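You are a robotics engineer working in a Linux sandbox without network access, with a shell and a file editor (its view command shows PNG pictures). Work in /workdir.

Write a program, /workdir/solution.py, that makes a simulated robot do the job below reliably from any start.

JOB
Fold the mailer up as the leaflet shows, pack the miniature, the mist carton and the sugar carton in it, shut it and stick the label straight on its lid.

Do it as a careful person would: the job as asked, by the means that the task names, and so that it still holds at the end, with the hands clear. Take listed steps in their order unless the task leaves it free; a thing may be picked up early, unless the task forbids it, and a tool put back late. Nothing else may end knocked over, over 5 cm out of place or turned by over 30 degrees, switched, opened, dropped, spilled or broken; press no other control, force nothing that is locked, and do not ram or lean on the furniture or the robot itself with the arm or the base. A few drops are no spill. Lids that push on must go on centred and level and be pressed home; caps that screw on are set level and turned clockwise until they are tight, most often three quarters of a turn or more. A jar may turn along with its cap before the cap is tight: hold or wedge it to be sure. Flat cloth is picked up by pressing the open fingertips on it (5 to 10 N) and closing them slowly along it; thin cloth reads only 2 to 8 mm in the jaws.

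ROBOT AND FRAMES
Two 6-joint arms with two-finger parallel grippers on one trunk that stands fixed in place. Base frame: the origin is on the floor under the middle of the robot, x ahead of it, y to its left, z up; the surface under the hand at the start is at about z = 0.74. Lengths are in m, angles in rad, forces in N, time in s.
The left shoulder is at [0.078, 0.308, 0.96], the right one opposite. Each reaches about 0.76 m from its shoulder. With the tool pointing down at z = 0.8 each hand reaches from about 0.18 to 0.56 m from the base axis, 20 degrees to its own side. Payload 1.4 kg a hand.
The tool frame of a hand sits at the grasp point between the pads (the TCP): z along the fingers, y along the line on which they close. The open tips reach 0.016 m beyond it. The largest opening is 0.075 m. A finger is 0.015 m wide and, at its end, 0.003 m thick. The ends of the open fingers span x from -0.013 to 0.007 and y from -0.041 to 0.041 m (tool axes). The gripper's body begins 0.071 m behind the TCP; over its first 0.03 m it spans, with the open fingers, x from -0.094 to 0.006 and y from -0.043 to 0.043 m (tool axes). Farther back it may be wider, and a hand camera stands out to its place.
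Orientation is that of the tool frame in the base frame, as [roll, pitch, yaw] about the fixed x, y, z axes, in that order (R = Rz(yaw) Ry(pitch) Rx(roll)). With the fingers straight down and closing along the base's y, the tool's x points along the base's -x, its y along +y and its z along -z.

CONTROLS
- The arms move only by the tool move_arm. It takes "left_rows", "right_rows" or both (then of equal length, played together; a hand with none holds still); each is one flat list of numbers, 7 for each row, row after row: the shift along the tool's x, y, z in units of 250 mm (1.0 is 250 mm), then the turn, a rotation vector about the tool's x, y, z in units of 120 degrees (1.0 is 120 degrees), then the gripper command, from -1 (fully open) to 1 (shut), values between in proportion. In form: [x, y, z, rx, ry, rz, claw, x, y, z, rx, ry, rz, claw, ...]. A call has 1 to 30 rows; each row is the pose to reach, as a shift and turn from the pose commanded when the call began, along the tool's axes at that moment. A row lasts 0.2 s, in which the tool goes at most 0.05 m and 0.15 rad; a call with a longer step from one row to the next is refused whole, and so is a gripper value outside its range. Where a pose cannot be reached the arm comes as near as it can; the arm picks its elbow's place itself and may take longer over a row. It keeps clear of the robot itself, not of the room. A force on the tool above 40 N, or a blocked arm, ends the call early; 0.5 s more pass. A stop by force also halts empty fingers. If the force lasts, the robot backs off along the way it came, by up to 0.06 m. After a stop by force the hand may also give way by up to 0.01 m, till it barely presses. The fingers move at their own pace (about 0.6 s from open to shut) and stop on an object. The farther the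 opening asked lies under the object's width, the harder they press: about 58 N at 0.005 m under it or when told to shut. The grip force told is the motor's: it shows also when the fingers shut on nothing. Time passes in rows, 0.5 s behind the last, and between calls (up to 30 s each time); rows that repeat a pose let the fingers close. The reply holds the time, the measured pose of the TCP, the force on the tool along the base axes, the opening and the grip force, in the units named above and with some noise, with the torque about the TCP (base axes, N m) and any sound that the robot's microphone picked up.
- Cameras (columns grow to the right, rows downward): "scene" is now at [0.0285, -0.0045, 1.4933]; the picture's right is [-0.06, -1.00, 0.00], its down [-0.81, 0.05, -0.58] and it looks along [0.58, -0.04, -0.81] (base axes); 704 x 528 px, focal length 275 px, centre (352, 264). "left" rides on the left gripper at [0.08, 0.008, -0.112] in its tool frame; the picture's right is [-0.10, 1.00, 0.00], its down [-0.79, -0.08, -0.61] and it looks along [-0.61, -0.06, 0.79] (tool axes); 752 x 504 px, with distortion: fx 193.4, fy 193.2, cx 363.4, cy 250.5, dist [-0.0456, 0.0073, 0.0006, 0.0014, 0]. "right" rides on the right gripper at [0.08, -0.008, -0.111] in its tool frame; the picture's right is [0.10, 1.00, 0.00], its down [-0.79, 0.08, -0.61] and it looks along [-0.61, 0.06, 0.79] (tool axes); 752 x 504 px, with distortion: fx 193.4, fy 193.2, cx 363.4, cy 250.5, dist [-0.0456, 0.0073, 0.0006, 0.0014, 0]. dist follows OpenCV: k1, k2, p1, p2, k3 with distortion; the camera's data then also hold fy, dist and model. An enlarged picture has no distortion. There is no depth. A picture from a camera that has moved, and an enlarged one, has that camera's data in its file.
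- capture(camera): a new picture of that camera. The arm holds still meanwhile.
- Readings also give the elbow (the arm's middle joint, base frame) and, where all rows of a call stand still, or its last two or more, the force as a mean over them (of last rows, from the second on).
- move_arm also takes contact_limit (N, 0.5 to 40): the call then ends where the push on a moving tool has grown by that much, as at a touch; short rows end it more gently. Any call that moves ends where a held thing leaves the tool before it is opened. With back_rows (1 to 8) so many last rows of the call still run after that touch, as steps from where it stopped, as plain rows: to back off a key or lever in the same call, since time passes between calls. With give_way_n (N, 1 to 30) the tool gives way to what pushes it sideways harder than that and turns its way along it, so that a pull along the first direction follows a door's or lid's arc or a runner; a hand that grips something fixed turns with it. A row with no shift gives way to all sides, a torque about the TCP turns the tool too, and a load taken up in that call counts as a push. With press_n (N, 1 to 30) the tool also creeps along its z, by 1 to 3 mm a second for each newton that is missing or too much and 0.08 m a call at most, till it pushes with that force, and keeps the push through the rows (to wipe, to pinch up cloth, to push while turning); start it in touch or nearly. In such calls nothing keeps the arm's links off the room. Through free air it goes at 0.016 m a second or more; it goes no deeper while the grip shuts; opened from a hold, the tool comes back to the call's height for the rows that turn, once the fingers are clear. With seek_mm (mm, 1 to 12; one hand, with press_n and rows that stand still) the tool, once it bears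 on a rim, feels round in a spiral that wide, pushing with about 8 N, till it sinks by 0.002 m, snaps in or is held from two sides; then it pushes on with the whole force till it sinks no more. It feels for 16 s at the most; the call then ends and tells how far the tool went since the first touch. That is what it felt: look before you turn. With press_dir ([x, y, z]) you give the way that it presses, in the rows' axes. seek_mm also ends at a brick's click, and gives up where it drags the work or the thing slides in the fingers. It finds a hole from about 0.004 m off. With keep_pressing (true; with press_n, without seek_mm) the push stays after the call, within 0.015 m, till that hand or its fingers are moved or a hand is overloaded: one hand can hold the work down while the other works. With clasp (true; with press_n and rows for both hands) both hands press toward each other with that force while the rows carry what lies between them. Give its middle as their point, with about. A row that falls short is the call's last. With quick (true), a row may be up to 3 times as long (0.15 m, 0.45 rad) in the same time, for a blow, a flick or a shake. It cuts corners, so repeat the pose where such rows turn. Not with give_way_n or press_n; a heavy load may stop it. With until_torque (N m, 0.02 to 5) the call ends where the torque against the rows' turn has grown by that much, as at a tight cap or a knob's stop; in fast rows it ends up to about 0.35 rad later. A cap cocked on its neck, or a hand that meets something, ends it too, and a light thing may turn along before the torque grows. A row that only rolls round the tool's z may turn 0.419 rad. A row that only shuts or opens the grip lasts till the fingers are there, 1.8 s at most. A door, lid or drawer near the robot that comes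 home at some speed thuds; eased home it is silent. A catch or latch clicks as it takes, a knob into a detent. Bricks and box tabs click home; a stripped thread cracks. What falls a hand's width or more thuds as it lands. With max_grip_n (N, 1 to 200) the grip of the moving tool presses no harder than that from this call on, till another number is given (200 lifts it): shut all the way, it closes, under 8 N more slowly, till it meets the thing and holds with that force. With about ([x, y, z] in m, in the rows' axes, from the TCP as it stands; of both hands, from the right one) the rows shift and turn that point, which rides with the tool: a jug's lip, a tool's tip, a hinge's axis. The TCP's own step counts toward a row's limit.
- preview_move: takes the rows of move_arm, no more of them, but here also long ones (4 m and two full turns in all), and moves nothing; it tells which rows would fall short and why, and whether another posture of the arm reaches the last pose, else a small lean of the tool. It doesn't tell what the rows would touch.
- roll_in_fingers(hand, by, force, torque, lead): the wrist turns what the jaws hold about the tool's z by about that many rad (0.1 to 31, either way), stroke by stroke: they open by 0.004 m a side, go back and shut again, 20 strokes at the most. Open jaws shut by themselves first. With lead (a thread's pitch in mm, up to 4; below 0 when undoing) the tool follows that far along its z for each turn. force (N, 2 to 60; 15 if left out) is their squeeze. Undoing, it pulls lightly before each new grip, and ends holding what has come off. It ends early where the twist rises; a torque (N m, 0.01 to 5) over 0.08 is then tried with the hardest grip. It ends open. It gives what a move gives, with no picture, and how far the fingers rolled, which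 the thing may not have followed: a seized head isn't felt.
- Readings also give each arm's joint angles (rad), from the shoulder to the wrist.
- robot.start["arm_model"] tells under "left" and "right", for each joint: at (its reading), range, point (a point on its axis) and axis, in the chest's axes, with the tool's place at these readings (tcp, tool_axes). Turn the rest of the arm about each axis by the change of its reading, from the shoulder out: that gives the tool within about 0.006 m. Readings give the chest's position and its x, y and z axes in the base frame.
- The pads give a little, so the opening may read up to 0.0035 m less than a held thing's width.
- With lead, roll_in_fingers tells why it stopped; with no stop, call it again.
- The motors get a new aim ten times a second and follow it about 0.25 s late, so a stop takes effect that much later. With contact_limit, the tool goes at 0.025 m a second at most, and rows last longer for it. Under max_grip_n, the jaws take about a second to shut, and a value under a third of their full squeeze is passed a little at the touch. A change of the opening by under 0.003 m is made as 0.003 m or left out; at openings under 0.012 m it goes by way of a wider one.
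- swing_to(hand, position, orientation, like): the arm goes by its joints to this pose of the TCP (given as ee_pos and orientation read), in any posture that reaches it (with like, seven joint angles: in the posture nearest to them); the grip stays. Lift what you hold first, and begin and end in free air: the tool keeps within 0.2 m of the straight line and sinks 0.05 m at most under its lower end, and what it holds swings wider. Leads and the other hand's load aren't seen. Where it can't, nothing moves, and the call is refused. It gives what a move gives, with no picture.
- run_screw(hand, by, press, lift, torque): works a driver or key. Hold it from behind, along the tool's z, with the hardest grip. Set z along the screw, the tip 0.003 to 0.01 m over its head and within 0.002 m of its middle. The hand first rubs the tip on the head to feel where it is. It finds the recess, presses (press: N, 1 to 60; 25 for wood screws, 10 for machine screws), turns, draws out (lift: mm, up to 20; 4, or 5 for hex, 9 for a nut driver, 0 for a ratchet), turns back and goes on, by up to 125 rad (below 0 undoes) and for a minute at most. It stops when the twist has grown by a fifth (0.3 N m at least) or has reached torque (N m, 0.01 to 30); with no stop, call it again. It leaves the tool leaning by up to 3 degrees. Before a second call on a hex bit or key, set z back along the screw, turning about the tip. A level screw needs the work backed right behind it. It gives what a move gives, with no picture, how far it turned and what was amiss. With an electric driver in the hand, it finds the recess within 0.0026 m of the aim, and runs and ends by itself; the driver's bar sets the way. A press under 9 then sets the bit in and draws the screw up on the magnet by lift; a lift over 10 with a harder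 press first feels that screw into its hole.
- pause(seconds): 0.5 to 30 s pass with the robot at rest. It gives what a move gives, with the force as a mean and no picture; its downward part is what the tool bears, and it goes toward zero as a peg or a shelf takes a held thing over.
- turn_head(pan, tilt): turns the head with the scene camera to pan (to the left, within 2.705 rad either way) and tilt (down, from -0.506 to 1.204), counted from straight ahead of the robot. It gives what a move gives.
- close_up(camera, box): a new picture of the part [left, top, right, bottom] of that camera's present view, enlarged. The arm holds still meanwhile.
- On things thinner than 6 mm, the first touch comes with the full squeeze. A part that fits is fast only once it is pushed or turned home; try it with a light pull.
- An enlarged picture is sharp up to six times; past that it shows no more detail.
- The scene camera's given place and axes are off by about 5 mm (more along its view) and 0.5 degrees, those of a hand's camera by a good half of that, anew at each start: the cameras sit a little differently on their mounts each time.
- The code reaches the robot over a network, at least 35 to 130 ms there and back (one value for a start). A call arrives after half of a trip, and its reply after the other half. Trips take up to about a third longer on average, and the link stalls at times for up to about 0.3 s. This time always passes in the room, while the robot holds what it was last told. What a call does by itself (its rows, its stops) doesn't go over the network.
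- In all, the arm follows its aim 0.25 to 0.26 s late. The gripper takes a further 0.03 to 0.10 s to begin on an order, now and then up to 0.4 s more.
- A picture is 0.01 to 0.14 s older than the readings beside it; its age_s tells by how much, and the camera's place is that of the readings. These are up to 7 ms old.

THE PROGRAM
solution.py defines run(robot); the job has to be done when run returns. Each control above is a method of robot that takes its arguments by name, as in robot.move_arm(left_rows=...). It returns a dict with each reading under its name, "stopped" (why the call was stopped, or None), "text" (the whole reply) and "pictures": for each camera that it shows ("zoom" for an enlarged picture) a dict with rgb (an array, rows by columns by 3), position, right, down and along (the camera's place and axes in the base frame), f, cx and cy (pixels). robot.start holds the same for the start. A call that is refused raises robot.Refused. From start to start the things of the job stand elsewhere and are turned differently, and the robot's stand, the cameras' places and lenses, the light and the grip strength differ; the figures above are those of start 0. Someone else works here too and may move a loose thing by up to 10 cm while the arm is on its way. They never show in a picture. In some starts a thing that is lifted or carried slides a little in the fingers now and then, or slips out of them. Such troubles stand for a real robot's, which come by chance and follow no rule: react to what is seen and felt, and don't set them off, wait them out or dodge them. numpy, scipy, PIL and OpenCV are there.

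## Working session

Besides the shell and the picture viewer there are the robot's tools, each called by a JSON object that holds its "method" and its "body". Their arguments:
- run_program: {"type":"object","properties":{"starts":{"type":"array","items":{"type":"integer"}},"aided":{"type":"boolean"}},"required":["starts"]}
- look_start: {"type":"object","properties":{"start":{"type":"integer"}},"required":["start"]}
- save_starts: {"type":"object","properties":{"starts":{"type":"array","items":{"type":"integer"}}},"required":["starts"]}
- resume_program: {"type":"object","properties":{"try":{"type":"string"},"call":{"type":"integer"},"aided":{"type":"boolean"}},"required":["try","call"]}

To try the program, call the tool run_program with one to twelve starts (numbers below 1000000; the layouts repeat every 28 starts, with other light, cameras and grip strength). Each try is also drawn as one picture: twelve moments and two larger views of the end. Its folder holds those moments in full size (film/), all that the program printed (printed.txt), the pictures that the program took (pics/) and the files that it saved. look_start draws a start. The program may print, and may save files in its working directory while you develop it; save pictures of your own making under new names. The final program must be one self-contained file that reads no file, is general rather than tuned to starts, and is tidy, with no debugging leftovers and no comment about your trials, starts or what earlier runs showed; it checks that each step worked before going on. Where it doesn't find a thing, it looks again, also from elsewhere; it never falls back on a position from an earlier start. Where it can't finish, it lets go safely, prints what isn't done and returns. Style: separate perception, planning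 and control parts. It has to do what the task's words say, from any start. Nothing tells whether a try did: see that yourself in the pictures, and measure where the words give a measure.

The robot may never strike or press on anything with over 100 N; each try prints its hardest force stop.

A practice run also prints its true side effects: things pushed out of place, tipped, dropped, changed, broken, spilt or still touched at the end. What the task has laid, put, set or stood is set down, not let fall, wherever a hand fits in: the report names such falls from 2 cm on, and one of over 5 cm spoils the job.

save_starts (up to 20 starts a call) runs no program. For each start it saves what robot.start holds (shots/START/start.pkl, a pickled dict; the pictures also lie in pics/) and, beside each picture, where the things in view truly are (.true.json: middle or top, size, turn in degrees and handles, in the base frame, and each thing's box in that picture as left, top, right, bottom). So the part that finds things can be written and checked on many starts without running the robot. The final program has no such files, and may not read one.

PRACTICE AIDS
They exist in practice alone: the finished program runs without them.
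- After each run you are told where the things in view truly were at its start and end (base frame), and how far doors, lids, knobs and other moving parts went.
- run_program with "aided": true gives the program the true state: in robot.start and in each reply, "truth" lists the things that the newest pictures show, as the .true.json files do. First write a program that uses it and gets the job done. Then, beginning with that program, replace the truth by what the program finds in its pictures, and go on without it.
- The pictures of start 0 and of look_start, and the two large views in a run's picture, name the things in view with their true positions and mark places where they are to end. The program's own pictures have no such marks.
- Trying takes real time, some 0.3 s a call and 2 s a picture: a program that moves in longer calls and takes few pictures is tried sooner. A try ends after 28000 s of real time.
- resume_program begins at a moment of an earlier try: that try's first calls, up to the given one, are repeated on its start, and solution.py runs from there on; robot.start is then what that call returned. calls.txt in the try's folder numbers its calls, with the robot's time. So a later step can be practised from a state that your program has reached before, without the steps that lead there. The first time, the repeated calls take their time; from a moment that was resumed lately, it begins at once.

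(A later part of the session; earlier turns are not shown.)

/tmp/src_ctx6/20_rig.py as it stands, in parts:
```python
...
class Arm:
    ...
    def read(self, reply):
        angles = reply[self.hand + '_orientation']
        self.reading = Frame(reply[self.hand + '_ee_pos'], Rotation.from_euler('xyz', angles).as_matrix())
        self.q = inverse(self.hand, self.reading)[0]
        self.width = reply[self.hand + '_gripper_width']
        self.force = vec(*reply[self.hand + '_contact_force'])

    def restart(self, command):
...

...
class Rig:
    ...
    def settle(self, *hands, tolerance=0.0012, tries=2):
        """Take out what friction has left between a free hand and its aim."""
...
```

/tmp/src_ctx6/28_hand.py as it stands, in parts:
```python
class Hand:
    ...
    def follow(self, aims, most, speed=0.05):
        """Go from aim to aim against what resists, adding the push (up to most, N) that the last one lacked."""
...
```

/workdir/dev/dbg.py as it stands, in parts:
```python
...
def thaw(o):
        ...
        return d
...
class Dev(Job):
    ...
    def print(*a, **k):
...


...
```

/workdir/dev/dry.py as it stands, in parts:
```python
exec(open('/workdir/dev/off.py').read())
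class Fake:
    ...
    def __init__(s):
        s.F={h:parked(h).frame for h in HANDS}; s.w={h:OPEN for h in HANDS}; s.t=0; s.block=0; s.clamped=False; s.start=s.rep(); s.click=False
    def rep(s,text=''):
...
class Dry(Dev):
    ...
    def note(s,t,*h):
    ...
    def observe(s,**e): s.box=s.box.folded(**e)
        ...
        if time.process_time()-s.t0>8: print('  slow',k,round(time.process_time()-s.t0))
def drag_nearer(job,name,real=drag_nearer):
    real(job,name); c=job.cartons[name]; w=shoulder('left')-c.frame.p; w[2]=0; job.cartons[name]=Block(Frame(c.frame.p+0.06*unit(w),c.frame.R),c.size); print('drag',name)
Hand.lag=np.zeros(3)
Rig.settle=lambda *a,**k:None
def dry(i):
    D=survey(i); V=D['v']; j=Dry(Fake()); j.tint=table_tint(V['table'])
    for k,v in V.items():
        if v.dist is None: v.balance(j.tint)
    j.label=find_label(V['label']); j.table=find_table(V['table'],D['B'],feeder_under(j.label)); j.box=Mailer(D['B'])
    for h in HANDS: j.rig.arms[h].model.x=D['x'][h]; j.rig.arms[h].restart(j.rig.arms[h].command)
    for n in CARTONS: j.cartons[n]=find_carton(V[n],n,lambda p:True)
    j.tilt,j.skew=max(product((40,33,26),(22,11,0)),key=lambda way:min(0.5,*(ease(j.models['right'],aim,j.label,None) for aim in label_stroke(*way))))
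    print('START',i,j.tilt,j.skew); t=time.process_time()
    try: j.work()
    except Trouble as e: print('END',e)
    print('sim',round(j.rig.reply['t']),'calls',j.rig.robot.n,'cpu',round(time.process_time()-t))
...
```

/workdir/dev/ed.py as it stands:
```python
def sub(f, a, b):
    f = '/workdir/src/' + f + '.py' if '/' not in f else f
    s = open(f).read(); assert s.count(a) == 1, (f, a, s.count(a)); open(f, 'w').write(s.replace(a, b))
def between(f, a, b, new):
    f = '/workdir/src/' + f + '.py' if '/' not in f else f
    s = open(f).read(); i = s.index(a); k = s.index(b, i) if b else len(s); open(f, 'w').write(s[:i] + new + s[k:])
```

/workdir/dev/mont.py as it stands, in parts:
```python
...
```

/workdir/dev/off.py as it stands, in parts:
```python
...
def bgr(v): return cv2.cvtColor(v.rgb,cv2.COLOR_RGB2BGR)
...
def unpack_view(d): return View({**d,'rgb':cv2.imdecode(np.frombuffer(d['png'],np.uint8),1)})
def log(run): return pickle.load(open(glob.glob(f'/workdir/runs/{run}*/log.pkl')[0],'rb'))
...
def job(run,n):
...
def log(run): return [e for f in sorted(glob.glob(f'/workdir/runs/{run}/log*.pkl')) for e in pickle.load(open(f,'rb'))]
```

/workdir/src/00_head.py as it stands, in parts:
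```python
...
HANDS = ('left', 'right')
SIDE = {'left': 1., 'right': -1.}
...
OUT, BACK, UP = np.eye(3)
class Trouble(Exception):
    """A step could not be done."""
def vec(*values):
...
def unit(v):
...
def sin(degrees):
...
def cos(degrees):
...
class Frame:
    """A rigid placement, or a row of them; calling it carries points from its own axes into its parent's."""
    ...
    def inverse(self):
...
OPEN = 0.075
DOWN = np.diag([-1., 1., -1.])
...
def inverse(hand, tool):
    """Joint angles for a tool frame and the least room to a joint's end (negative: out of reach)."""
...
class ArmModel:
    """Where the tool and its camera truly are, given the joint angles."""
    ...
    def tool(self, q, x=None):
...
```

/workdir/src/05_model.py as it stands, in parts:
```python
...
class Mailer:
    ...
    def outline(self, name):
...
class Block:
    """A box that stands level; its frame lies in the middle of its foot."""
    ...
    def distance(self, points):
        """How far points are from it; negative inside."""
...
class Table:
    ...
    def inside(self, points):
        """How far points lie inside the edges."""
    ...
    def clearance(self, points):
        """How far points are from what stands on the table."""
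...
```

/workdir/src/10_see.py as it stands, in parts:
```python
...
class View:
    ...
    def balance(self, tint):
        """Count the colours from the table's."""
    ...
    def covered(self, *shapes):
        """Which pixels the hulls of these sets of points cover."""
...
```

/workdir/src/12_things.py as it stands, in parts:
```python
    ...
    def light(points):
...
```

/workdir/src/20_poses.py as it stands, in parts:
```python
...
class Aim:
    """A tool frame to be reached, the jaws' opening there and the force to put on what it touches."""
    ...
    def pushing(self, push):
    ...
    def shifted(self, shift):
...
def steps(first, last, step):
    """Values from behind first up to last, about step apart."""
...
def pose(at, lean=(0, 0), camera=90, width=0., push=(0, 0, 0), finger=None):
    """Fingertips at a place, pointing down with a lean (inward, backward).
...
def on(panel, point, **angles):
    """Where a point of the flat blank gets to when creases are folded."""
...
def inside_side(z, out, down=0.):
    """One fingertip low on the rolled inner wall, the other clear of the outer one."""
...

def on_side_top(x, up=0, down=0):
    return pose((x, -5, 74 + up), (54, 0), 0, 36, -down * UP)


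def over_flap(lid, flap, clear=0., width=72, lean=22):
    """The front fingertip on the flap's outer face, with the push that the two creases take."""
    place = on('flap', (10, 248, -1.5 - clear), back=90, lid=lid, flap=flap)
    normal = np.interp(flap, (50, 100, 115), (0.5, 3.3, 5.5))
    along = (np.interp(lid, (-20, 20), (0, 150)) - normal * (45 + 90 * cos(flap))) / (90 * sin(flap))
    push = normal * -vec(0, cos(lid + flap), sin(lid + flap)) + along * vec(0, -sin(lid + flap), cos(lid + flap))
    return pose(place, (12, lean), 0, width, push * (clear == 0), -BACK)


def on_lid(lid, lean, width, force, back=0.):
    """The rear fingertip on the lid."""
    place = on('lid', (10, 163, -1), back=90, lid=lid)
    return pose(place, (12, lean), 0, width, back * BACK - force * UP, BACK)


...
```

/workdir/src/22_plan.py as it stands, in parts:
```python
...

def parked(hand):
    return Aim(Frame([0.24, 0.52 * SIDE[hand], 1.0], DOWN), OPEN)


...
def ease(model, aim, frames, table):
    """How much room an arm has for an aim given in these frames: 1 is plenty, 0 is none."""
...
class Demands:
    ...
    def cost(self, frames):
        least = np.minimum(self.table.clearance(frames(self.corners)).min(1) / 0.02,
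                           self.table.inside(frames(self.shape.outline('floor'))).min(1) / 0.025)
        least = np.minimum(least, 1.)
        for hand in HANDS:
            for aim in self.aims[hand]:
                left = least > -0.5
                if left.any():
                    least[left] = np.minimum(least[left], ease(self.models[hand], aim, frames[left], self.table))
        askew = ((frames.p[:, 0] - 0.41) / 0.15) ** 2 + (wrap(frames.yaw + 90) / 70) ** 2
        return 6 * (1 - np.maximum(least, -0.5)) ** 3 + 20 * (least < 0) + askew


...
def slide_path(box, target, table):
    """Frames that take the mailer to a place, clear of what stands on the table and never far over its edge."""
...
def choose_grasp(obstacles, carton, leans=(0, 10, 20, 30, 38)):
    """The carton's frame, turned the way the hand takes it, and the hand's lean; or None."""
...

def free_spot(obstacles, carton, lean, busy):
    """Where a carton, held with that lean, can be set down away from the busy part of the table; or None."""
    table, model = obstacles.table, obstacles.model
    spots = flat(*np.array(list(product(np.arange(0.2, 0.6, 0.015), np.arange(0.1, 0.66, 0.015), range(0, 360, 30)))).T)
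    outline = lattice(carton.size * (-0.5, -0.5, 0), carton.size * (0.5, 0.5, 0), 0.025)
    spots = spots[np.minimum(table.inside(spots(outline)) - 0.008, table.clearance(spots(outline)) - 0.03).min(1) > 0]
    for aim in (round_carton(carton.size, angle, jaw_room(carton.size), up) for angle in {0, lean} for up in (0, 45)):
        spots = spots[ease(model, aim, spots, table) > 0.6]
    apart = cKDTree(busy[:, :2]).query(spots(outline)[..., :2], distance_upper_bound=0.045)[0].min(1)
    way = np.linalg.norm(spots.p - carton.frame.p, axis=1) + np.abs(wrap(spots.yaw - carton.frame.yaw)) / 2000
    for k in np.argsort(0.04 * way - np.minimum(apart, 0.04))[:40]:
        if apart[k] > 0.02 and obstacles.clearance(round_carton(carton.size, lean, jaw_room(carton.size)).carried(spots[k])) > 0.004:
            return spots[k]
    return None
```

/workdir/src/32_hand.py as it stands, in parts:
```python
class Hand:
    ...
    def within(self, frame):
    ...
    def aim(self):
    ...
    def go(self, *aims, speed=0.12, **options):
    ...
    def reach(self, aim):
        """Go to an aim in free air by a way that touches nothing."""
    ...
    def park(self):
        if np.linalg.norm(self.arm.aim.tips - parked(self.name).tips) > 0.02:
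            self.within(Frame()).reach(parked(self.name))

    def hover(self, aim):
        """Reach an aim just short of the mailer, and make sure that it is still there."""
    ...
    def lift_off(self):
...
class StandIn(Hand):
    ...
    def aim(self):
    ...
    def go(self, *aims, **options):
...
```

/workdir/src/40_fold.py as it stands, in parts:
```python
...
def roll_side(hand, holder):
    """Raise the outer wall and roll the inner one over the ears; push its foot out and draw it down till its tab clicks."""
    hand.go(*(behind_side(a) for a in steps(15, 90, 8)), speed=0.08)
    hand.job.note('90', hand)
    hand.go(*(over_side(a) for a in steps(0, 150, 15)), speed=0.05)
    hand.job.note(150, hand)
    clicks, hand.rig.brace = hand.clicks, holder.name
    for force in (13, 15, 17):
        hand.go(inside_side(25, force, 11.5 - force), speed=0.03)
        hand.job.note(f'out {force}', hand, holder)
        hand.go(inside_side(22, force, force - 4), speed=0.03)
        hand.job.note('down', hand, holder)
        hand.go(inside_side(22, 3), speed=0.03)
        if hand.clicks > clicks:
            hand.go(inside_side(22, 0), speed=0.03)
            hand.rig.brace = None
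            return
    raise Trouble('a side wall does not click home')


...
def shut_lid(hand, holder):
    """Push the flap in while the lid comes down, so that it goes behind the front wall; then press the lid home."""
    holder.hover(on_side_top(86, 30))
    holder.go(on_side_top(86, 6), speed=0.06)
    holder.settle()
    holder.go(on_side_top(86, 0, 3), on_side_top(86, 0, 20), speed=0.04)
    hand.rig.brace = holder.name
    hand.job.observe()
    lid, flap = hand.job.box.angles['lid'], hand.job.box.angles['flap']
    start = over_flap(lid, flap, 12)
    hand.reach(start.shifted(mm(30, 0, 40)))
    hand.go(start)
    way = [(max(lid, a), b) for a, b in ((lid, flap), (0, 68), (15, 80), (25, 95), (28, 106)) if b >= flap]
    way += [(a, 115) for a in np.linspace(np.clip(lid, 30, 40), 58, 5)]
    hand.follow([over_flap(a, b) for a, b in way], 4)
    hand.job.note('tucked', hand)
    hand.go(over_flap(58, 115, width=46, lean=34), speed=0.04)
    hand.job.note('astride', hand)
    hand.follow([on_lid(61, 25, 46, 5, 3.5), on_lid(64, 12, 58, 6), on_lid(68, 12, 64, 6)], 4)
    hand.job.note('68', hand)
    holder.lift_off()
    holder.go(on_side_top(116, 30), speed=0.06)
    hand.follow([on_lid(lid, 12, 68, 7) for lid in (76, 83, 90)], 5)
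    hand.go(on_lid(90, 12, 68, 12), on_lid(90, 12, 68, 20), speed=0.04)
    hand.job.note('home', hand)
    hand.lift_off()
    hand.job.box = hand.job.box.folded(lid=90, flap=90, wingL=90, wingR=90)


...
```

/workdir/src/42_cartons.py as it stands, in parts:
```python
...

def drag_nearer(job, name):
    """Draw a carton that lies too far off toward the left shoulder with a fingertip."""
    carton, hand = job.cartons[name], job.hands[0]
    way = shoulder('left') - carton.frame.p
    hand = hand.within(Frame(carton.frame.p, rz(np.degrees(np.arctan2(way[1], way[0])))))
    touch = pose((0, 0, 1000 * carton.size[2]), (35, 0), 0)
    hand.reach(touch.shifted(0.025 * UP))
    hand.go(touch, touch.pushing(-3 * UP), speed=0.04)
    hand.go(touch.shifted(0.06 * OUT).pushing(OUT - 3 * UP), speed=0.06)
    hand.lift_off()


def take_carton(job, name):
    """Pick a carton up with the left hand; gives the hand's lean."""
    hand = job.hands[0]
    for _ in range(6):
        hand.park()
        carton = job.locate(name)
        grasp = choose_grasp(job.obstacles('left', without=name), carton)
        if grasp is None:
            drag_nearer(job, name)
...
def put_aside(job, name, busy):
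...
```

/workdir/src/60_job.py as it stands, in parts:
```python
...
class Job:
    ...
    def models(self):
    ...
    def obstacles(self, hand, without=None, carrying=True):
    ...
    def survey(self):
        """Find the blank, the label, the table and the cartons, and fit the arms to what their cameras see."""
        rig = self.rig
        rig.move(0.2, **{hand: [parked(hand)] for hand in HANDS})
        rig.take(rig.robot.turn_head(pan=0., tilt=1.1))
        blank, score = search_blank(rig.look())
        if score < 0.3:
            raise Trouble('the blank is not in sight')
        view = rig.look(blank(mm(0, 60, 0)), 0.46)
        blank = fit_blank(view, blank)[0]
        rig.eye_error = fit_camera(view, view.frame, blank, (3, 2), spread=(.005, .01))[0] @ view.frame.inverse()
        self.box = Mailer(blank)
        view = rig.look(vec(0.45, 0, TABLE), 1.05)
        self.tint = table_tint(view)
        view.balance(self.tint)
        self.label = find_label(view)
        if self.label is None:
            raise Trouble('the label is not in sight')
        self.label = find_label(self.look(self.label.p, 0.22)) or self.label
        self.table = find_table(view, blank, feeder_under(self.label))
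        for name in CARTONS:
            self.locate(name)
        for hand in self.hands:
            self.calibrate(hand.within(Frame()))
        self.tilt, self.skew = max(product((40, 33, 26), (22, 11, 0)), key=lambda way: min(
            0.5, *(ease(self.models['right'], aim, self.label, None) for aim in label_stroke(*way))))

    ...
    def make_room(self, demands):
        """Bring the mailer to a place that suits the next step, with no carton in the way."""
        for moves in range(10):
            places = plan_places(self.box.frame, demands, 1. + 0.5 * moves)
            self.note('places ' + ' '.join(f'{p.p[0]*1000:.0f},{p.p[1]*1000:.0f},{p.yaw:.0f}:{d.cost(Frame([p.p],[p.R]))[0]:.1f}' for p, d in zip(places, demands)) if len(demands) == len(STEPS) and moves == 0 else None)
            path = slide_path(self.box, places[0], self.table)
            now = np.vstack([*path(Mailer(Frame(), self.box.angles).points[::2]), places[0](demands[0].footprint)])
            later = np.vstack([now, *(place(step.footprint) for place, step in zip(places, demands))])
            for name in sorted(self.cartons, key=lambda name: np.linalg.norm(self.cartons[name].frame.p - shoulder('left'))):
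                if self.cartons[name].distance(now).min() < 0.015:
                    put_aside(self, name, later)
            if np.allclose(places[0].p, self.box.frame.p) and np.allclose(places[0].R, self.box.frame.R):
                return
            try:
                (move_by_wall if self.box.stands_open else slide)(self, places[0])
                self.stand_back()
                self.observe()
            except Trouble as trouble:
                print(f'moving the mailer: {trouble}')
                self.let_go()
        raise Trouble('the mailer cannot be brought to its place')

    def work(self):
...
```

View /workdir/pics/m.png

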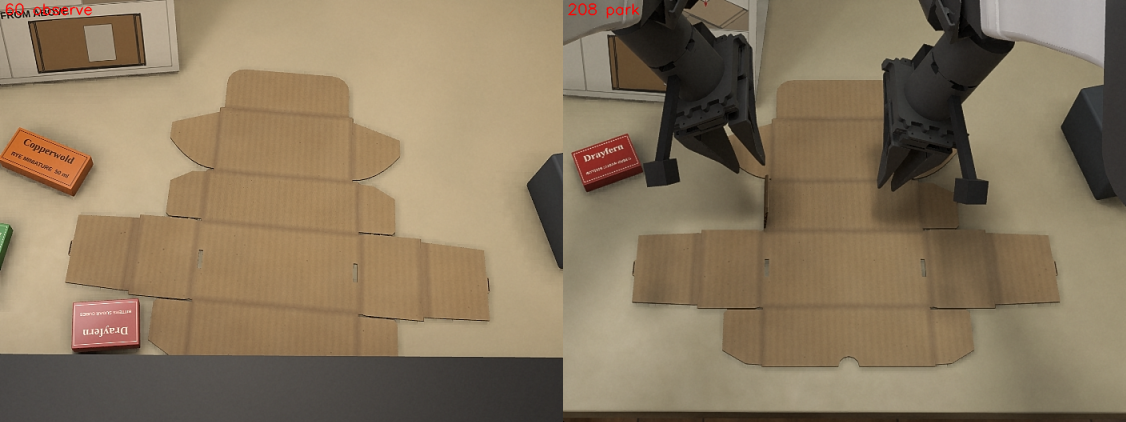

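```bash
cd /workdir && cat > /tmp/e3.py <<'EOF'
exec(open('/workdir/dev/ed.py').read())
sub('40_fold', """    for force in (13, 15, 17):
        hand.go(inside_side(25, force, 11.5 - force), speed=0.03)
""", """    for force in (14, 15, 16, 17):
        hand.go(inside_side(25, force, 10 - force), speed=0.03)
""")
sub('22_plan', '''def parked(hand):
    return Aim(Frame([0.24, 0.52 * SIDE[hand], 1.0], DOWN), OPEN)
''', '''def parked(model):
    return Aim(model.tool(inverse(model.hand, Frame([0.24, 0.52 * SIDE[model.hand], 1.0], DOWN))[0]), OPEN)
''')
sub('32_hand', """        if np.linalg.norm(self.arm.aim.tips - parked(self.name).tips) > 0.02:
            self.within(Frame()).reach(parked(self.name))
""", """        if np.linalg.norm(self.arm.aim.tips - parked(self.arm.model).tips) > 0.02:
            self.within(Frame()).reach(parked(self.arm.model))
""")
sub('60_job', "{hand: [parked(hand)] for hand in HANDS}", "{hand: [parked(model)] for hand, model in self.models.items()}")
sub('20_poses', '''def on_side_top(x, up=0, down=0):
    return pose((x, -5, 74 + up), (54, 0), 0, 36, -down * UP)
''', '''def on_side_top(up=0, down=0):
    return pose((89, -24, 74 + up), (63, 0), 0, 30, -down * UP)
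''')
sub('20_poses', "def over_flap(lid, flap, clear=0., width=72, lean=22):", "def over_flap(lid, flap, clear=0., width=72):")
sub('20_poses', "pose(place, (12, lean), 0, width, push * (clear == 0), -BACK)", "pose(place, (12, 25), 0, width, push * (clear == 0), -BACK)")
sub('20_poses', "on('lid', (10, 163, -1), back=90, lid=lid)", "on('lid', (10, 155, -1), back=90, lid=lid)")
between('40_fold', "    holder.hover(on_side_top(86, 30))", "    hand.rig.brace = holder.name\n    hand.job.observe()", """    holder.hover(on_side_top(30))
    holder.go(on_side_top(6), speed=0.06)
    holder.settle()
    holder.go(on_side_top(0, 3), on_side_top(0, 20), speed=0.04)
""")
between('40_fold', "    way += [(a, 115)", "    hand.job.note('home', hand)", """    way += [(a, 115) for a in np.linspace(np.clip(lid, 30, 40), 62, 5)]
    hand.follow([over_flap(a, b) for a, b in way], 4)
    hand.job.note('tucked', hand)
    if np.linalg.norm(hand.lag) > 0.018:
        raise Trouble('the flap does not go in')
    hand.go(over_flap(62, 115, width=52), on_lid(63, 22, 54, 5, 2.5), speed=0.04)
    hand.job.note('astride', hand)
    hand.go(on_lid(64, 12, 57, 6), on_lid(67, 5, 66, 6), speed=0.04)
    hand.job.note('67', hand)
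    holder.lift_off()
    holder.go(on_side_top(30).shifted(0.03 * OUT), speed=0.06)
    hand.follow([on_lid(lid, 5, 68, 7) for lid in (76, 83, 90)], 5)
    hand.go(on_lid(90, 5, 68, 12), on_lid(90, 5, 68, 18), speed=0.04)
""")
between('42_cartons', "def drag_nearer(", "def take_carton", '''def drag_carton(job, name):
    """Draw a carton with the fingertips to where the hand can take it."""
    carton, hand = job.cartons[name], job.hands[0].within(Frame())
    touch, shift = choose_drag(job.obstacles('left', without=name), carton)
    hand.reach(touch.shifted(0.025 * UP))
    hand.go(touch, touch.pushing(-3 * UP), speed=0.04)
    hand.go(touch.shifted(shift).pushing(unit(shift) - 3 * UP), speed=0.03)
    hand.lift_off()


''')
sub('42_cartons', "drag_nearer(job, name)", "drag_carton(job, name)")
sub('22_plan', "def free_spot(", '''def choose_drag(obstacles, carton):
    """A touch on a carton that cannot be taken where it lies, and the shift after which it can."""
    table, model = obstacles.table, obstacles.model
    top = 1000 * carton.frame(carton.size * UP)
    ways = [pose(top, (lean * cos(side), lean * sin(side)), camera) for lean, side, camera in product((15, 35), *[range(0, 360, 45)] * 2)]
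    touch = max(ways, key=lambda aim: min(ease(model, aim.shifted(up * UP), Frame(), table) for up in (0, 0.025)))
    gap = min(0.006, obstacles.things.query(carton.points)[0].min() - 0.001)
    for length, heading in product((0.03, 0.06, 0.09, 0.13), range(0, 360, 20)):
        shift = length * vec(cos(heading), sin(heading), 0)
        swept = np.vstack([carton.points + s * shift for s in steps(0, 1.3, 0.2)])
        if min(obstacles.things.query(swept)[0].min() - gap, table.clearance(swept).min(), table.inside(carton.frame.p + shift) - 0.03) > 0:
            if choose_grasp(obstacles, Block(Frame(shift) @ carton.frame, carton.size)):
                return touch, shift + 0.012 * unit(shift)
    raise Trouble('a carton lies out of reach')


def free_spot(''')
sub('60_job', """                if self.cartons[name].distance(now).min() < 0.015:
                    put_aside(self, name, later)
""", """                if self.cartons[name].distance(now).min() < 0.015 and (stays or choose_grasp(self.obstacles('left', name), self.cartons[name])):
                    put_aside(self, name, later)
""")
sub('60_job', """            if np.allclose(places[0].p, self.box.frame.p) and np.allclose(places[0].R, self.box.frame.R):
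""", """            if stays:
""")
sub('60_job', """            path = slide_path(self.box, places[0], self.table)
""", """            stays = np.allclose(places[0].p, self.box.frame.p) and np.allclose(places[0].R, self.box.frame.R)
            path = slide_path(self.box, places[0], self.table)
""")
sub('22_plan', "askew = ((frames.p[:, 0] - 0.41) / 0.15) ** 2 +", "askew = ((frames.p[:, 0] - 0.41) / 0.15) ** 2 + ((frames.p[:, 0] - 0.41) / 0.09) ** 6 +")
sub('/workdir/dev/dry.py', "parked(h).frame", "parked(ArmModel(h)).frame")
between('/workdir/dev/dry.py', "def drag_nearer", "Hand.lag=", """def drag_carton(job,name,real=drag_carton):
    c=job.cartons[name]; s=choose_drag(job.obstacles('left',without=name),c)[1]; real(job,name); job.cartons[name]=Block(Frame(s)@c.frame,c.size); print('drag',name,s)
""")
between('/workdir/dev/dry.py', "def dry(i):", None, """def dry(run):
    n=min(int(f.split('state')[-1][:-4]) for f in glob.glob(f'/workdir/runs/{run}/state*.pkl')); s=job(run,n); j=Dry(Fake())
    for k in ('tint','label','table','box','cartons','tilt','skew'): setattr(j,k,getattr(s,k))
    for h in HANDS: j.rig.arms[h].model.x=s.models[h].x; j.rig.arms[h].restart(j.rig.arms[h].command)
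    print('START',run,j.tilt,j.skew); t=time.process_time()
    try: j.work()
    except Trouble as e: print('END',e)
    print('sim',round(j.rig.reply['t']),'calls',j.rig.robot.n,'cpu',round(time.process_time()-t))
if __name__=='__main__':
    for i in sys.argv[1:]: dry(i)
""")
EOF
python3 /tmp/e3.py; python3 dev/dry.py 074_start17 074_start8 074_start7 074_start0 2>&1 | cut -c1-330
```

```text
START 074_start17 40 22
   0 places 365,-80,-90:0.1 415,-100,-90:0.0 415,-100,-90:0.0 390,-100,-80:0.0 390,-100,-80:0.0 390,-100,-80:0.1 365,40,-90:0.3 365,40,-90:0.1 365,40,-90:0.1 365,40,-90:0.1 365,40,-90:0.5 365,40,-90:0.1 403,-20,-90:0.0 403,-20,-90:0.0 403,-20,-90:0.0
   0 aside miniature [0.425 0.355 0.74 ] 90
   0 slid 8/8 to [ 0.365 -0.08 ] -90
   1 slid 6/6 to [ 0.415 -0.1  ] -90
   3 slid 7/7 to [ 0.39 -0.1 ] -80
   5 aside mist carton [0.29 0.31 0.74] 180
   6 drawn 12/12 to [0.365 0.04 ] -90
drag sugar carton [0.042 0.    0.   ]
drag sugar carton [0.0073 0.0414 0.    ]
   12 drawn 7/7 to [ 0.403 -0.02 ] -90
sim 967 calls 788 cpu 11
START 074_start8 40 22
   0 places 378,-40,-90:0.0 378,-40,-90:0.0 378,-40,-90:0.0 378,-40,-90:0.0 403,-100,-80:0.0 403,-100,-80:0.0 403,60,-80:0.0 403,60,-80:0.0 403,60,-80:0.0 403,60,-80:0.0 403,60,-80:0.0 403,-0,-90:0.3 403,-0,-90:0.0 403,-0,-90:0.0 403,-0,-90:0.6
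   0 slid 15/15 to [ 0.378 -0.04 ] -90
drag mist carton [-0.0125  0.0709  0.    ]
   0 aside mist carton [0.5  0.34 0.74] -150
   4 slid 8/8 to [ 0.403 -0.1  ] -80
   6 drawn 11/11 to [0.402 0.06 ] -80
   11 drawn 8/8 to [ 0.403 -0.   ] -90
sim 934 calls 738 cpu 10
START 074_start7 40 22
   0 places 415,-80,-90:0.0 415,-80,-90:0.0 415,-80,-90:0.0 415,-80,-90:0.2 415,-80,-90:0.0 415,-80,-90:1.5 415,60,-90:0.0 403,-20,-90:0.0 403,-20,-90:0.0 403,-20,-90:0.0 403,-20,-90:0.0 403,-20,-90:0.1 403,-20,-90:0.0 403,-20,-80:0.0 403,-20,-80:0.0
   0 aside mist carton [0.515 0.34  0.74 ] 150
   0 slid 7/7 to [ 0.415 -0.08 ] -90
   5 aside miniature [0.5   0.445 0.74 ] 150
   6 drawn 10/10 to [0.415 0.06 ] -90
   7 drawn 8/8 to [ 0.403 -0.02 ] -90
   13 drawn 5/5 to [ 0.403 -0.02 ] -80
sim 887 calls 746 cpu 9
START 074_start0 40 22
   0 places 403,-60,-90:0.0 403,-60,-90:0.0 403,-60,-90:0.0 403,-100,-80:0.0 403,-100,-80:0.0 403,-100,-80:0.0 390,-0,-90:0.0 390,-0,-90:0.0 390,-0,-90:0.0 390,-0,-90:0.0 390,-0,-90:0.0 390,-0,-90:0.0 390,-0,-90:0.0 403,-0,-80:0.0 403,-0,-80:0.0
   0 aside miniature [0.35  0.325 0.74 ] -150
   0 aside mist carton [0.515 0.22  0.74 ] 90
   0 aside sugar carton [0.56  0.355 0.74 ] 90
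   0 slid 16/16 to [ 0.403 -0.06 ] -90
   3 slid 7/7 to [ 0.403 -0.1  ] -80
   6 drawn 10/10 to [ 0.39 -0.  ] -90
   13 drawn 6/6 to [ 0.403 -0.   ] -80
sim 928 calls 770 cpu 9
```

```bash
cd /workdir && cat > /tmp/e4.py <<'EOF'
exec(open('/workdir/dev/ed.py').read())
sub('22_plan', """            if choose_grasp(obstacles, Block(Frame(shift) @ carton.frame, carton.size)):
                return touch, shift + 0.012 * unit(shift)
    raise Trouble('a carton lies out of reach')
""", """            if all(choose_grasp(obstacles, Block(Frame(s * shift) @ carton.frame, carton.size)) for s in (0.7, 1)):
                return touch, shift
    return None


def within_reach(obstacles, carton):
    return bool(choose_grasp(obstacles, carton) or choose_drag(obstacles, carton))
""")
sub('22_plan', "and the shift after which it can.", "and the shift after which it can; or None.")
sub('22_plan', "(0.03, 0.06, 0.09, 0.13)", "(0.04, 0.07, 0.1, 0.15)")
sub('22_plan', "steps(0, 1.3, 0.2)", "steps(0, 1.1, 0.2)")
sub('42_cartons', """    touch, shift = choose_drag(job.obstacles('left', without=name), carton)
""", """    drag = choose_drag(job.obstacles('left', without=name), carton)
    if drag is None:
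        raise Trouble(f'the {name} lies out of reach')
    touch, shift = drag
""")
sub('60_job', "(stays or choose_grasp(", "(stays or within_reach(")
EOF
python3 /tmp/e4.py; cat src/10_see.py src/12_things.py
```

```text
# ----------------------------------------------------------------------------------------------
# Perception
# ----------------------------------------------------------------------------------------------

class View:
    """A picture and the frame (right, down, along) of the camera that took it."""

    def __init__(self, picture):
        self.rgb = np.ascontiguousarray(picture['rgb'])
        axes = np.array([picture['right'], picture['down'], picture['along']], float).T
        self.frame = Frame(picture['position'], Rotation.from_matrix(axes).as_matrix())
        self.f = vec(picture['f'], picture.get('fy', picture['f']))
        self.centre = vec(picture['cx'], picture['cy'])
        self.dist = picture.get('dist')
        self.size = vec(self.rgb.shape[1], self.rgb.shape[0])
        smooth = cv2.GaussianBlur(self.rgb.astype(np.float32), (0, 0), 0.8) + 4
        self.log = np.log(smooth)
        self.light, self.glaring = smooth.mean(2), smooth.max(2) > 250
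        self.red, self.yellow = self.log[..., 0] - self.log[..., 1], self.log[..., 1] - self.log[..., 2]
        self.brown = self.red + 0.3 * self.yellow

    def balance(self, tint):
        """Count the colours from the table's."""
        self.red, self.yellow = self.red - tint[0], self.yellow - tint[1]

    def project(self, points, frame=None):
        frame = frame or self.frame
        d = (np.asarray(points) - frame.p) @ frame.R
        depth = np.maximum(d[..., 2], 1e-3)
        x, y = d[..., 0] / depth, d[..., 1] / depth
        if self.dist is not None:
            k1, k2, p1, p2, _ = self.dist
            r2 = np.minimum(x * x + y * y, 9.)
            s = 1 + k1 * r2 + k2 * r2 * r2
            x, y = x * s + 2 * p1 * x * y + p2 * (r2 + 2 * x * x), y * s + p1 * (r2 + 2 * y * y) + 2 * p2 * x * y
        return np.stack([x, y], -1) * self.f + self.centre

    def cast(self, pixels, z):
        """Where the rays through pixels meet a level plane."""
        matrix = vec((self.f[0], 0, self.centre[0]), (0, self.f[1], self.centre[1]), (0, 0, 1))
        rays = cv2.undistortPoints(np.reshape(pixels, (-1, 1, 2)).astype(float), matrix, np.zeros(5) if self.dist is None else np.array(self.dist))
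        rays = np.c_[rays[:, 0], np.ones(len(rays))] @ self.frame.R.T
        return self.frame.p + rays * (z - self.frame.p[2]) / np.minimum(rays[:, 2:], -0.05)

    def covered(self, *shapes):
        """Which pixels the hulls of these sets of points cover."""
        image = np.zeros(self.light.shape, np.uint8)
        for points in shapes:
            cv2.fillConvexPoly(image, cv2.convexHull(np.int32(np.clip(self.project(points), -4e3, 4e3) * 16)), 1, shift=4)
        return image > 0

    def shows(self, pixels, border=5):
        return np.all((pixels > border) & (pixels < self.size - border), -1)

    def sample(self, image, pixels):
        return map_coordinates(image, [pixels[..., 1], pixels[..., 0]], order=1, mode='nearest')

    def rectified(self, image, plane, xs, ys):
        """The image as it lies on a plane's x-y grid (rows follow ys), and where the picture covers it."""
        grid = np.stack([*np.meshgrid(xs, ys), np.zeros((len(ys), len(xs)))], -1)
        pixels = self.project(plane(grid)).astype(np.float32)
        return cv2.remap(image, pixels[..., 0], pixels[..., 1], cv2.INTER_LINEAR), self.shows(pixels, 1)


class Edges:
    """Places in a picture where the card ends, searched for across the expected outline."""

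    def __init__(self, view, frame, points, normals, reach):
        pixels = view.project(points, frame)
        tangent = view.project(points + 1e-4 * np.cross([0, 0, 1], normals), frame) - pixels
        across = tangent[:, ::-1] * [1, -1] / np.maximum(np.linalg.norm(tangent, axis=1), 1e-9)[:, None]
        across *= np.sign(np.sum(across * (view.project(points + 1e-4 * normals, frame) - pixels), 1))[:, None]
        steps = np.arange(-reach - 2, reach + 2.1, 0.5)
        probes = pixels[:, None] + steps[None, :, None] * across[:, None]
        brown, light = view.sample(view.brown, probes), view.sample(view.light, probes)
        drop = sum(brown[:, k:k - 8] - brown[:, 8 - k:len(steps) - k] for k in range(3)) / 3
        drop[(light[:, :-8] < 50) | (light[:, 8:] < 60)] = 0
        ahead = (points - frame.p) @ frame.R[:, 2] > 0.35 * np.linalg.norm(points - frame.p, axis=1)
        self.keep = ahead & view.shows(pixels) & (drop.max(1) > 0.05)
        self.view, self.points, self.across = view, points[self.keep], across[self.keep]
        self.found = (pixels + steps[4:-4][drop.argmax(1)][:, None] * across)[self.keep]

    def misfit(self, frame):
        return np.sum((self.view.project(self.points, frame) - self.found) * self.across, 1)


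def blank_edges(view, frame, blank, reach):
    points, normals = along_outline(OUTLINE, 0.004)
    points, normals = blank(points), normals @ blank.R.T
    facing = np.sum((frame.p - points) * normals, 1) > 0
    points[:, 2] = np.where(facing, TABLE + CARD / 2, TABLE + CARD)
    return Edges(view, frame, points, normals, reach)


def fit_camera(view, frame, blank, reaches, free=np.eye(6), spread=(.03, .2)):
    """Move a camera's frame (along the given freedoms) till the blank's outline lies on its edges."""
    x = np.zeros(free.shape[1])
    weight = 1 / np.repeat(spread, 3)
    for reach in reaches:
        edges = blank_edges(view, frame.nudged(free @ x), blank, reach)
        x = least_squares(lambda v: np.r_[edges.misfit(frame.nudged(free @ v)), weight * (free @ v)], x,
                          loss='cauchy', f_scale=max(0.7, reach / 5), x_scale=0.01, xtol=1e-4, ftol=1e-4).x
    frame = frame.nudged(free @ x)
    return frame, edges, int(np.sum(np.abs(edges.misfit(frame)) < 1.2))


def search_blank(view):
    """The blank's rough place and turn, by trying its outline everywhere on the table."""
    cell = 0.005
    xs, ys = np.arange(-0.15, 1.0, cell), np.arange(-0.7, 0.7, cell)
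    plane = Frame([0, 0, TABLE + CARD])
    brown, seen = view.rectified(view.brown, plane, xs, ys)
    light, _ = view.rectified(view.light, plane, xs, ys)
    brown = cv2.GaussianBlur(brown, (0, 0), 1.2)
    slopes = np.dstack(np.gradient(brown)[::-1])
    slopes /= np.linalg.norm(slopes, axis=2, keepdims=True) + 0.01
    slopes *= cv2.erode((seen & (light > 55)).astype(np.uint8), np.ones((3, 3)))[..., None]
    points, normals = along_outline(OUTLINE, 0.004)
    half, best = 60, (-np.inf, None)
    for yaw in range(0, 360, 3):
        template = np.zeros((2 * half + 1, 2 * half + 1, 2), np.float32)
        cells = np.round(points @ rz(yaw).T / cell).astype(int) + half
        np.add.at(template, (cells[:, 1], cells[:, 0]), -(normals @ rz(yaw).T)[:, :2])
        _, score, _, (i, j) = cv2.minMaxLoc(cv2.matchTemplate(slopes.astype(np.float32), template, cv2.TM_CCORR))
        if score > best[0]:
            best = (score, Frame([xs[i + half], ys[j + half], TABLE], rz(yaw)))
    return best[1], best[0] / len(points)


def fit_blank(view, blank, reaches=(14, 8, 5, 3)):
    """The blank's frame, refined by sliding and turning it on the table."""
    frame, _, hits = fit_camera(view, view.frame, blank, reaches, np.eye(6)[:, [0, 1, 5]])
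    return view.frame @ frame.inverse() @ blank, hits


def sight_blank(view, blank, unsure):
    """The blank's edges in a hand camera's picture, or None. While the arm is little known, the search is wider."""
    turns = np.r_[np.zeros((1, 3)), 0.07 * np.eye(3), -0.07 * np.eye(3)][:7 if unsure else 1]
    fits = (fit_camera(view, view.frame.nudged(np.r_[0, 0, 0, turn]), blank, (25, 16, 10, 6, 4, 3)[not unsure:]) for turn in turns)
    _, edges, hits = max(fits, key=lambda fit: fit[2])
    return edges if hits > 90 else None


def fit_arm(model, sights):
    """Set an arm's model so that all of its camera's sights of the blank agree."""
    def misfit(x):
        parts = [0.5 * edges.misfit(model.camera(q, mount, x)) for q, mount, edges in sights]
        parts = [e / np.sqrt(1 + np.abs(e) / 3) * np.sqrt(40 / len(e)) for e in parts]
        return np.concatenate(parts + [x / model.SPREAD])

    model.x = least_squares(misfit, model.x, x_scale=model.SPREAD, xtol=1e-4, ftol=1e-4).x


def table_tint(view):
    """The colour that most of the table has in this picture."""
    pixels = view.project(lattice((0.3, -0.5, TABLE), (0.7, 0.5, TABLE), 0.008))
    column, row = pixels[view.shows(pixels)].astype(int).T
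    red, yellow, light = (image[row, column] for image in (view.red, view.yellow, view.light))
    usable = (light > 70) & ~view.glaring[row, column] & (yellow > 0.05)
    colours = np.c_[red, yellow][usable][::4]
    near = np.abs(colours[:, None] - colours).max(2) < 0.025
    crowded = near.sum(1) > 0.3 * near.sum(1).max()
    least_brown = colours.sum(1) < colours[crowded].sum(1).min() + 0.11
    return np.median(colours[crowded & least_brown], 0)


def colour_mask(view, name):
    if name == 'label':
        white = view.light * ((view.yellow < -0.06) & (view.red < 0.03))
        return white > np.maximum(95, 0.75 * cv2.dilate(white, np.ones((121, 121))))
    if name == 'mist carton':
        return (view.red < -0.15) & (view.yellow > -0.08) & (view.light > 35)
    reddish = (view.red - np.minimum(view.yellow, 0.22) > 0.09) & (view.red > 0.12) & (view.light > 25)
    blue = np.exp(-0.16 - view.yellow)
    hue = (1 - blue) / np.maximum(np.exp(0.07 + view.red) - blue, 1e-3)
    return reddish & ((hue < 0.2) == (name == 'sugar carton'))


def fit_block(view, outline, size, base):
    """The block of that size, standing at that height, whose outline in the picture is most like this one."""
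    outline = np.float32(outline)
    area = cv2.contourArea(outline)

    def mismatch(x):
        hull = cv2.convexHull(np.float32(view.project(Block(Frame([*x[:2] / 1000, base], rz(x[2])), size).corners)))
        common = cv2.intersectConvexConvex(hull, outline)[0]
        return 1 - common / (area + cv2.contourArea(hull) - common)

    middle, sides, turn = cv2.minAreaRect(np.float32(1000 * view.cast(outline, base + size[2] / 2)[:, :2]))
    start = vec(*middle, turn + 90 * (sides[0] < sides[1]) - 90 * (size[0] < size[1]))
    fit = minimize(mismatch, start, method='Nelder-Mead',
                   options={'initial_simplex': start + np.r_[np.zeros((1, 3)), 4 * np.eye(3)], 'xatol': 0.1, 'fatol': 1e-3})
    return 1 - fit.fun, Block(Frame([*fit.x[:2] / 1000, base], rz(fit.x[2])), size)


def find_block(view, name, sizes, base, allowed):
    """The best match for a thing, resting in one of these ways, among the patches of its colour; or None."""
    mask = colour_mask(view, name).astype(np.uint8)
    mask = cv2.morphologyEx(cv2.morphologyEx(mask, cv2.MORPH_OPEN, np.ones((3, 3))), cv2.MORPH_CLOSE, np.ones((5, 5)))
    best = (0.72, None)
    for contour in cv2.findContours(mask, cv2.RETR_EXTERNAL, cv2.CHAIN_APPROX_SIMPLE)[0]:
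        outline = cv2.convexHull(contour)[:, 0]
        ground = view.cast(outline, base)
        if 0.4 < cv2.contourArea(np.float32(ground[:, :2])) / (sizes[0][0] * sizes[0][1]) < 4 and allowed(ground.mean(0)):
            for k, size in enumerate(sizes):
                match, block = fit_block(view, outline, size, base)
                best = max(best, (match - 0.05 * (k > 0), block), key=lambda pair: pair[0])
    return best[1]


def find_carton(view, name, allowed):
    length, width, height = CARTONS[name]
    return find_block(view, name, [(length, width, height), (length, height, width), (width, height, length)], TABLE, allowed)


def find_label(view):
    """The label's frame on its feeder, y toward the end that lies on it; or None."""
    def light(points):
        return np.median(view.sample(view.light, view.project(points)))

    def on_dark(middle):
        return min(light(middle + mm(45 * cos(a), 45 * sin(a), 0)[None]) for a in range(0, 360, 45)) < 0.55 * light(middle[None])

    block = find_block(view, 'label', [LABEL], TABLE + FEEDER[2], on_dark)
    if block is None:
        return None
    top = lattice(mm(-45, 45, 0), mm(45, 100, 0), 0.01)
    frame = min((block.frame, block.frame @ Frame(R=rz(180))), key=lambda f: light(f(top)))
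    return frame if light(frame(top)) < 0.6 * light(frame.p[None]) else None


def find_table(view, blank, feeder):
    """How far the bare table reaches round the blank."""
    bare = (view.light > 60) & (view.yellow < 0.06) & (view.red < 0.04)
    bare &= np.where(view.glaring, view.yellow > -0.1, (view.yellow > -0.06) & (view.red > -0.04))
    on_it = view.covered(feeder.corners, *(Mailer(blank).outline(name) for name in PANELS))
    bare |= cv2.dilate(on_it.astype(np.uint8), np.ones((9, 9))) > 0
    xs = np.arange(0.1, 1.0, 0.005)
    bare, seen = view.rectified(bare.astype(np.uint8), Frame([0, 0, TABLE]), xs, Table.ACROSS)
    patches = cv2.connectedComponents(cv2.morphologyEx(bare & seen, cv2.MORPH_OPEN, np.ones((3, 3))))[1]
    top = binary_fill_holes(patches == patches[np.searchsorted(Table.ACROSS, blank.p[1]), np.searchsorted(xs, blank.p[0])])
    columns = top[:, xs < 0.5].sum(1) > 15
    front = np.median(xs[top[columns].argmax(1)])
    behind = xs > 0.45
    far = grey_closing(xs[behind][np.argmin(np.c_[top[:, behind][:, :-1], np.zeros(len(top))], 1)], 25)
    return Table(front, Table.ACROSS[columns].max(), far, feeder)
```

```bash
cd /workdir && cat > /tmp/t.py <<'EOF'
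exec(open('/workdir/dev/off.py').read())
L=[e for e in log('074_start9') if e['tag']=='observe']
print(len(L),[(e['n'],e['step']) for e in L])
sel=[e for e in L if e['step']>=1]
sel=sel[::len(sel)//20+0][:20]
ims=[]
for e in sel:
    im=cv2.resize(bgr(unpack_view(e['view'])),None,fx=.5,fy=.5,interpolation=cv2.INTER_AREA); cv2.putText(im,f"{e['n']} s{e['step']}",(4,14),0,0.5,(0,0,255),1,cv2.LINE_AA); ims.append(im)
cv2.imwrite('/workdir/pics/m.png',np.vstack([np.hstack(ims[i:i+4]) for i in range(0,20,4)]))
EOF
python3 /tmp/t.py
```

```text
53 [(65, -1), (98, 0), (101, 0), (118, 0), (121, 0), (197, 0), (200, 1), (299, 1), (302, 2), (325, 2), (328, 3), (331, 3), (348, 3), (351, 3), (427, 3), (430, 4), (453, 4), (456, 5), (461, 5), (495, 5), (504, 5), (516, 5), (555, 5), (558, 6), (563, 6), (573, 6), (576, 6), (592, 6), (633, 6), (636, 7), (641, 7), (651, 7), (691, 7), (731, 8), (771, 9), (774, 10), (779, 10), (792, 10), (803, 10), (806, 11), (811, 11), (824, 11), (835, 11), (838, 12), (843, 12), (853, 12), (856, 12), (861, 12), (874, 12), (887, 12), (890, 13), (899, 13), (1000, 13)]
```

View /workdir/pics/m.png

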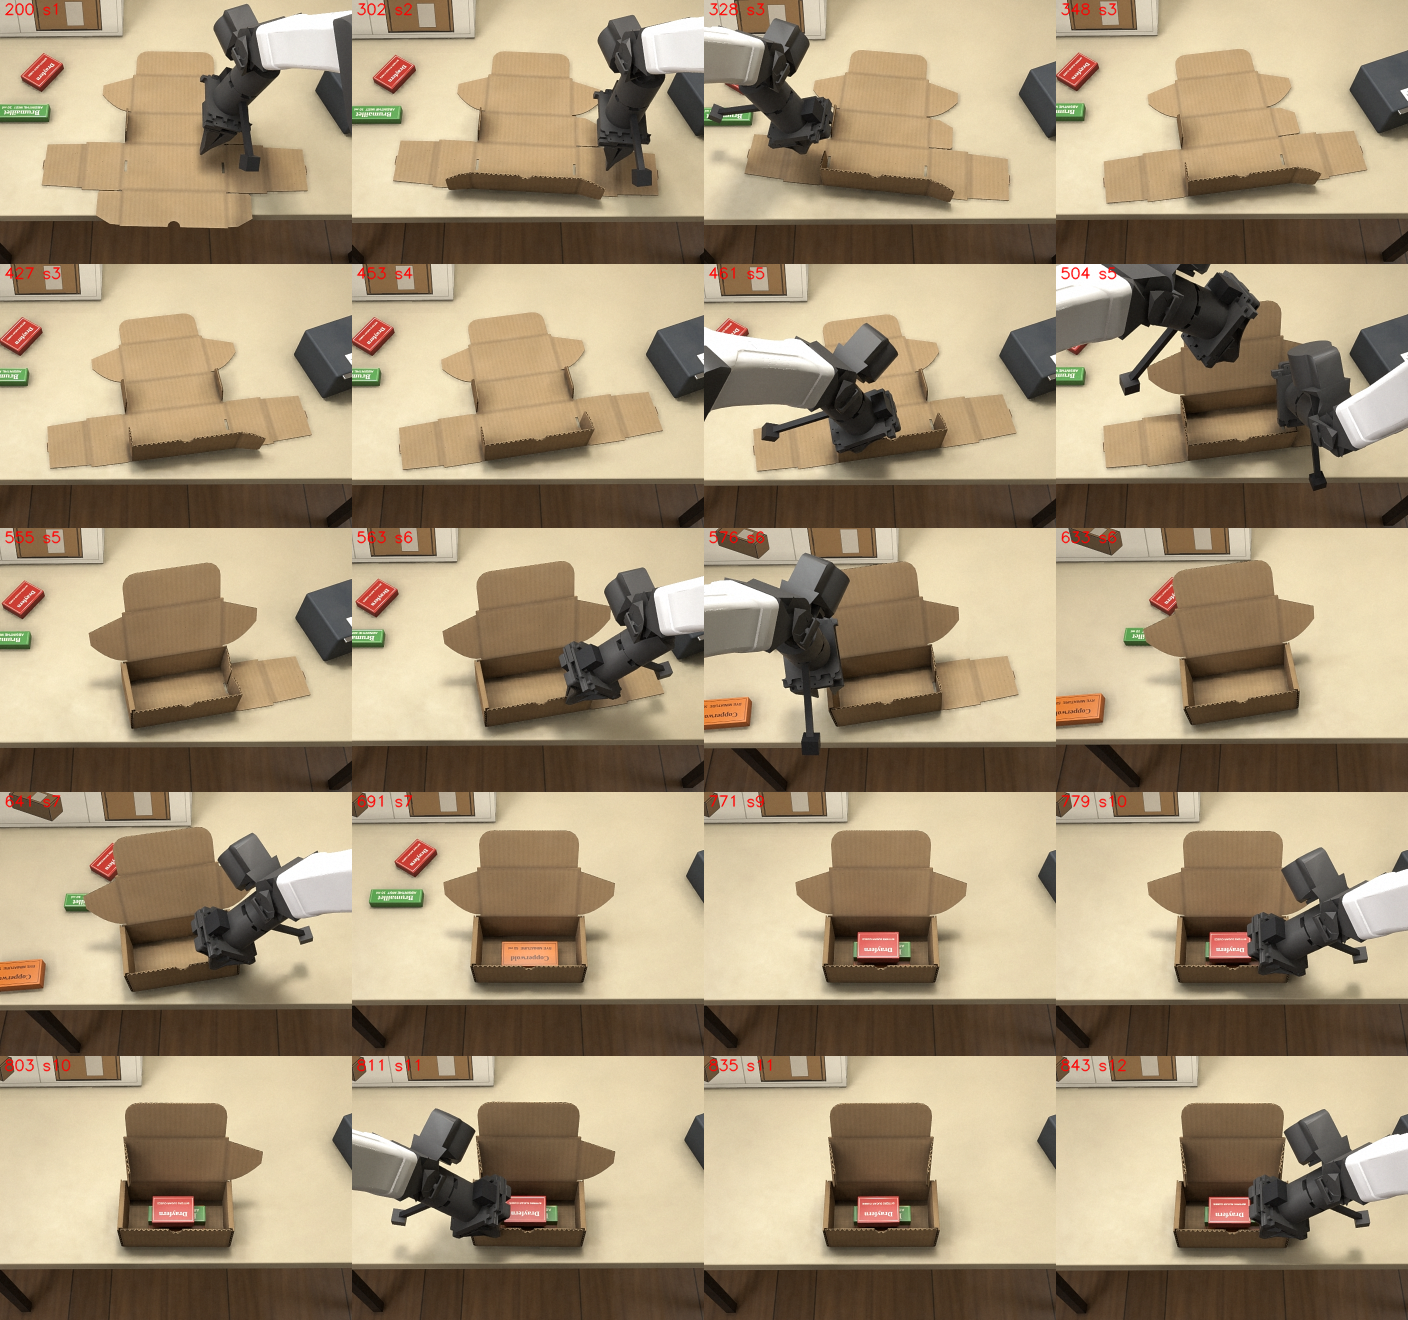

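```bash
cd /workdir && cat > /tmp/t.py <<'EOF'
exec(open('/workdir/dev/off.py').read())
rows=[]
for run,ns in (('074_start9',(461,835)),('074_start7',(560,987)),('074_start11',(700,1083))):
    L=log(run)
    for n in ns:
        e=min(L,key=lambda e:abs(e['n']-n)); v=unpack_view(e['view']); v.balance(e['tint'])
        g=lambda a:cv2.cvtColor(np.uint8(np.clip(a,0,255)),cv2.COLOR_GRAY2BGR)
        lg=np.log(v.light); bh=cv2.morphologyEx(lg,cv2.MORPH_BLACKHAT,cv2.getStructuringElement(cv2.MORPH_ELLIPSE,(9,9)))
        rows.append(np.hstack([a[90:430,60:640] for a in (bgr(v),g(128+v.red*600),g(128+v.yellow*400),g(bh*500))]))
cv2.imwrite('/workdir/pics/m.png',cv2.resize(np.vstack(rows),None,fx=.65,fy=.65,interpolation=cv2.INTER_AREA))
for s in (0,3,7,8,9,11,12,17):
    e=log(f'074_start{s}')[0]; v=unpack_view(e['view']); v.balance(e['tint']); M=thaw(e['true'])
    m=cv2.erode(np.uint8(v.covered(*(M.outline(n) for n in ('floor','lid','back')))),np.ones((7,7)))>0
    print(s,e['tint'],'card',np.median(v.red[m]).round(3),np.median(v.yellow[m]).round(3),np.median(v.light[m]).round(),'sd',v.red[m].std().round(3),v.yellow[m].std().round(3),'table light',np.median(v.light).round())
EOF
python3 /tmp/t.py
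```

```text
0 [0.0366 0.123 ] card 0.094 0.111 153.0 sd 0.008 0.012 table light 166.0
3 [0.1177 0.1772] card 0.099 0.099 129.0 sd 0.008 0.012 table light 148.0
7 [0.0996 0.2106] card 0.093 0.117 140.0 sd 0.008 0.013 table light 142.0
8 [0.072  0.2071] card 0.099 0.106 124.0 sd 0.008 0.012 table light 125.0
9 [0.0767 0.1856] card 0.094 0.108 170.0 sd 0.007 0.012 table light 171.0
11 [0.1001 0.2366] card 0.096 0.102 125.0 sd 0.042 0.069 table light 129.0
12 [0.1239 0.2176] card 0.099 0.105 124.0 sd 0.007 0.012 table light 141.0
17 [0.1093 0.2284] card 0.094 0.108 132.0 sd 0.008 0.012 table light 135.0
```

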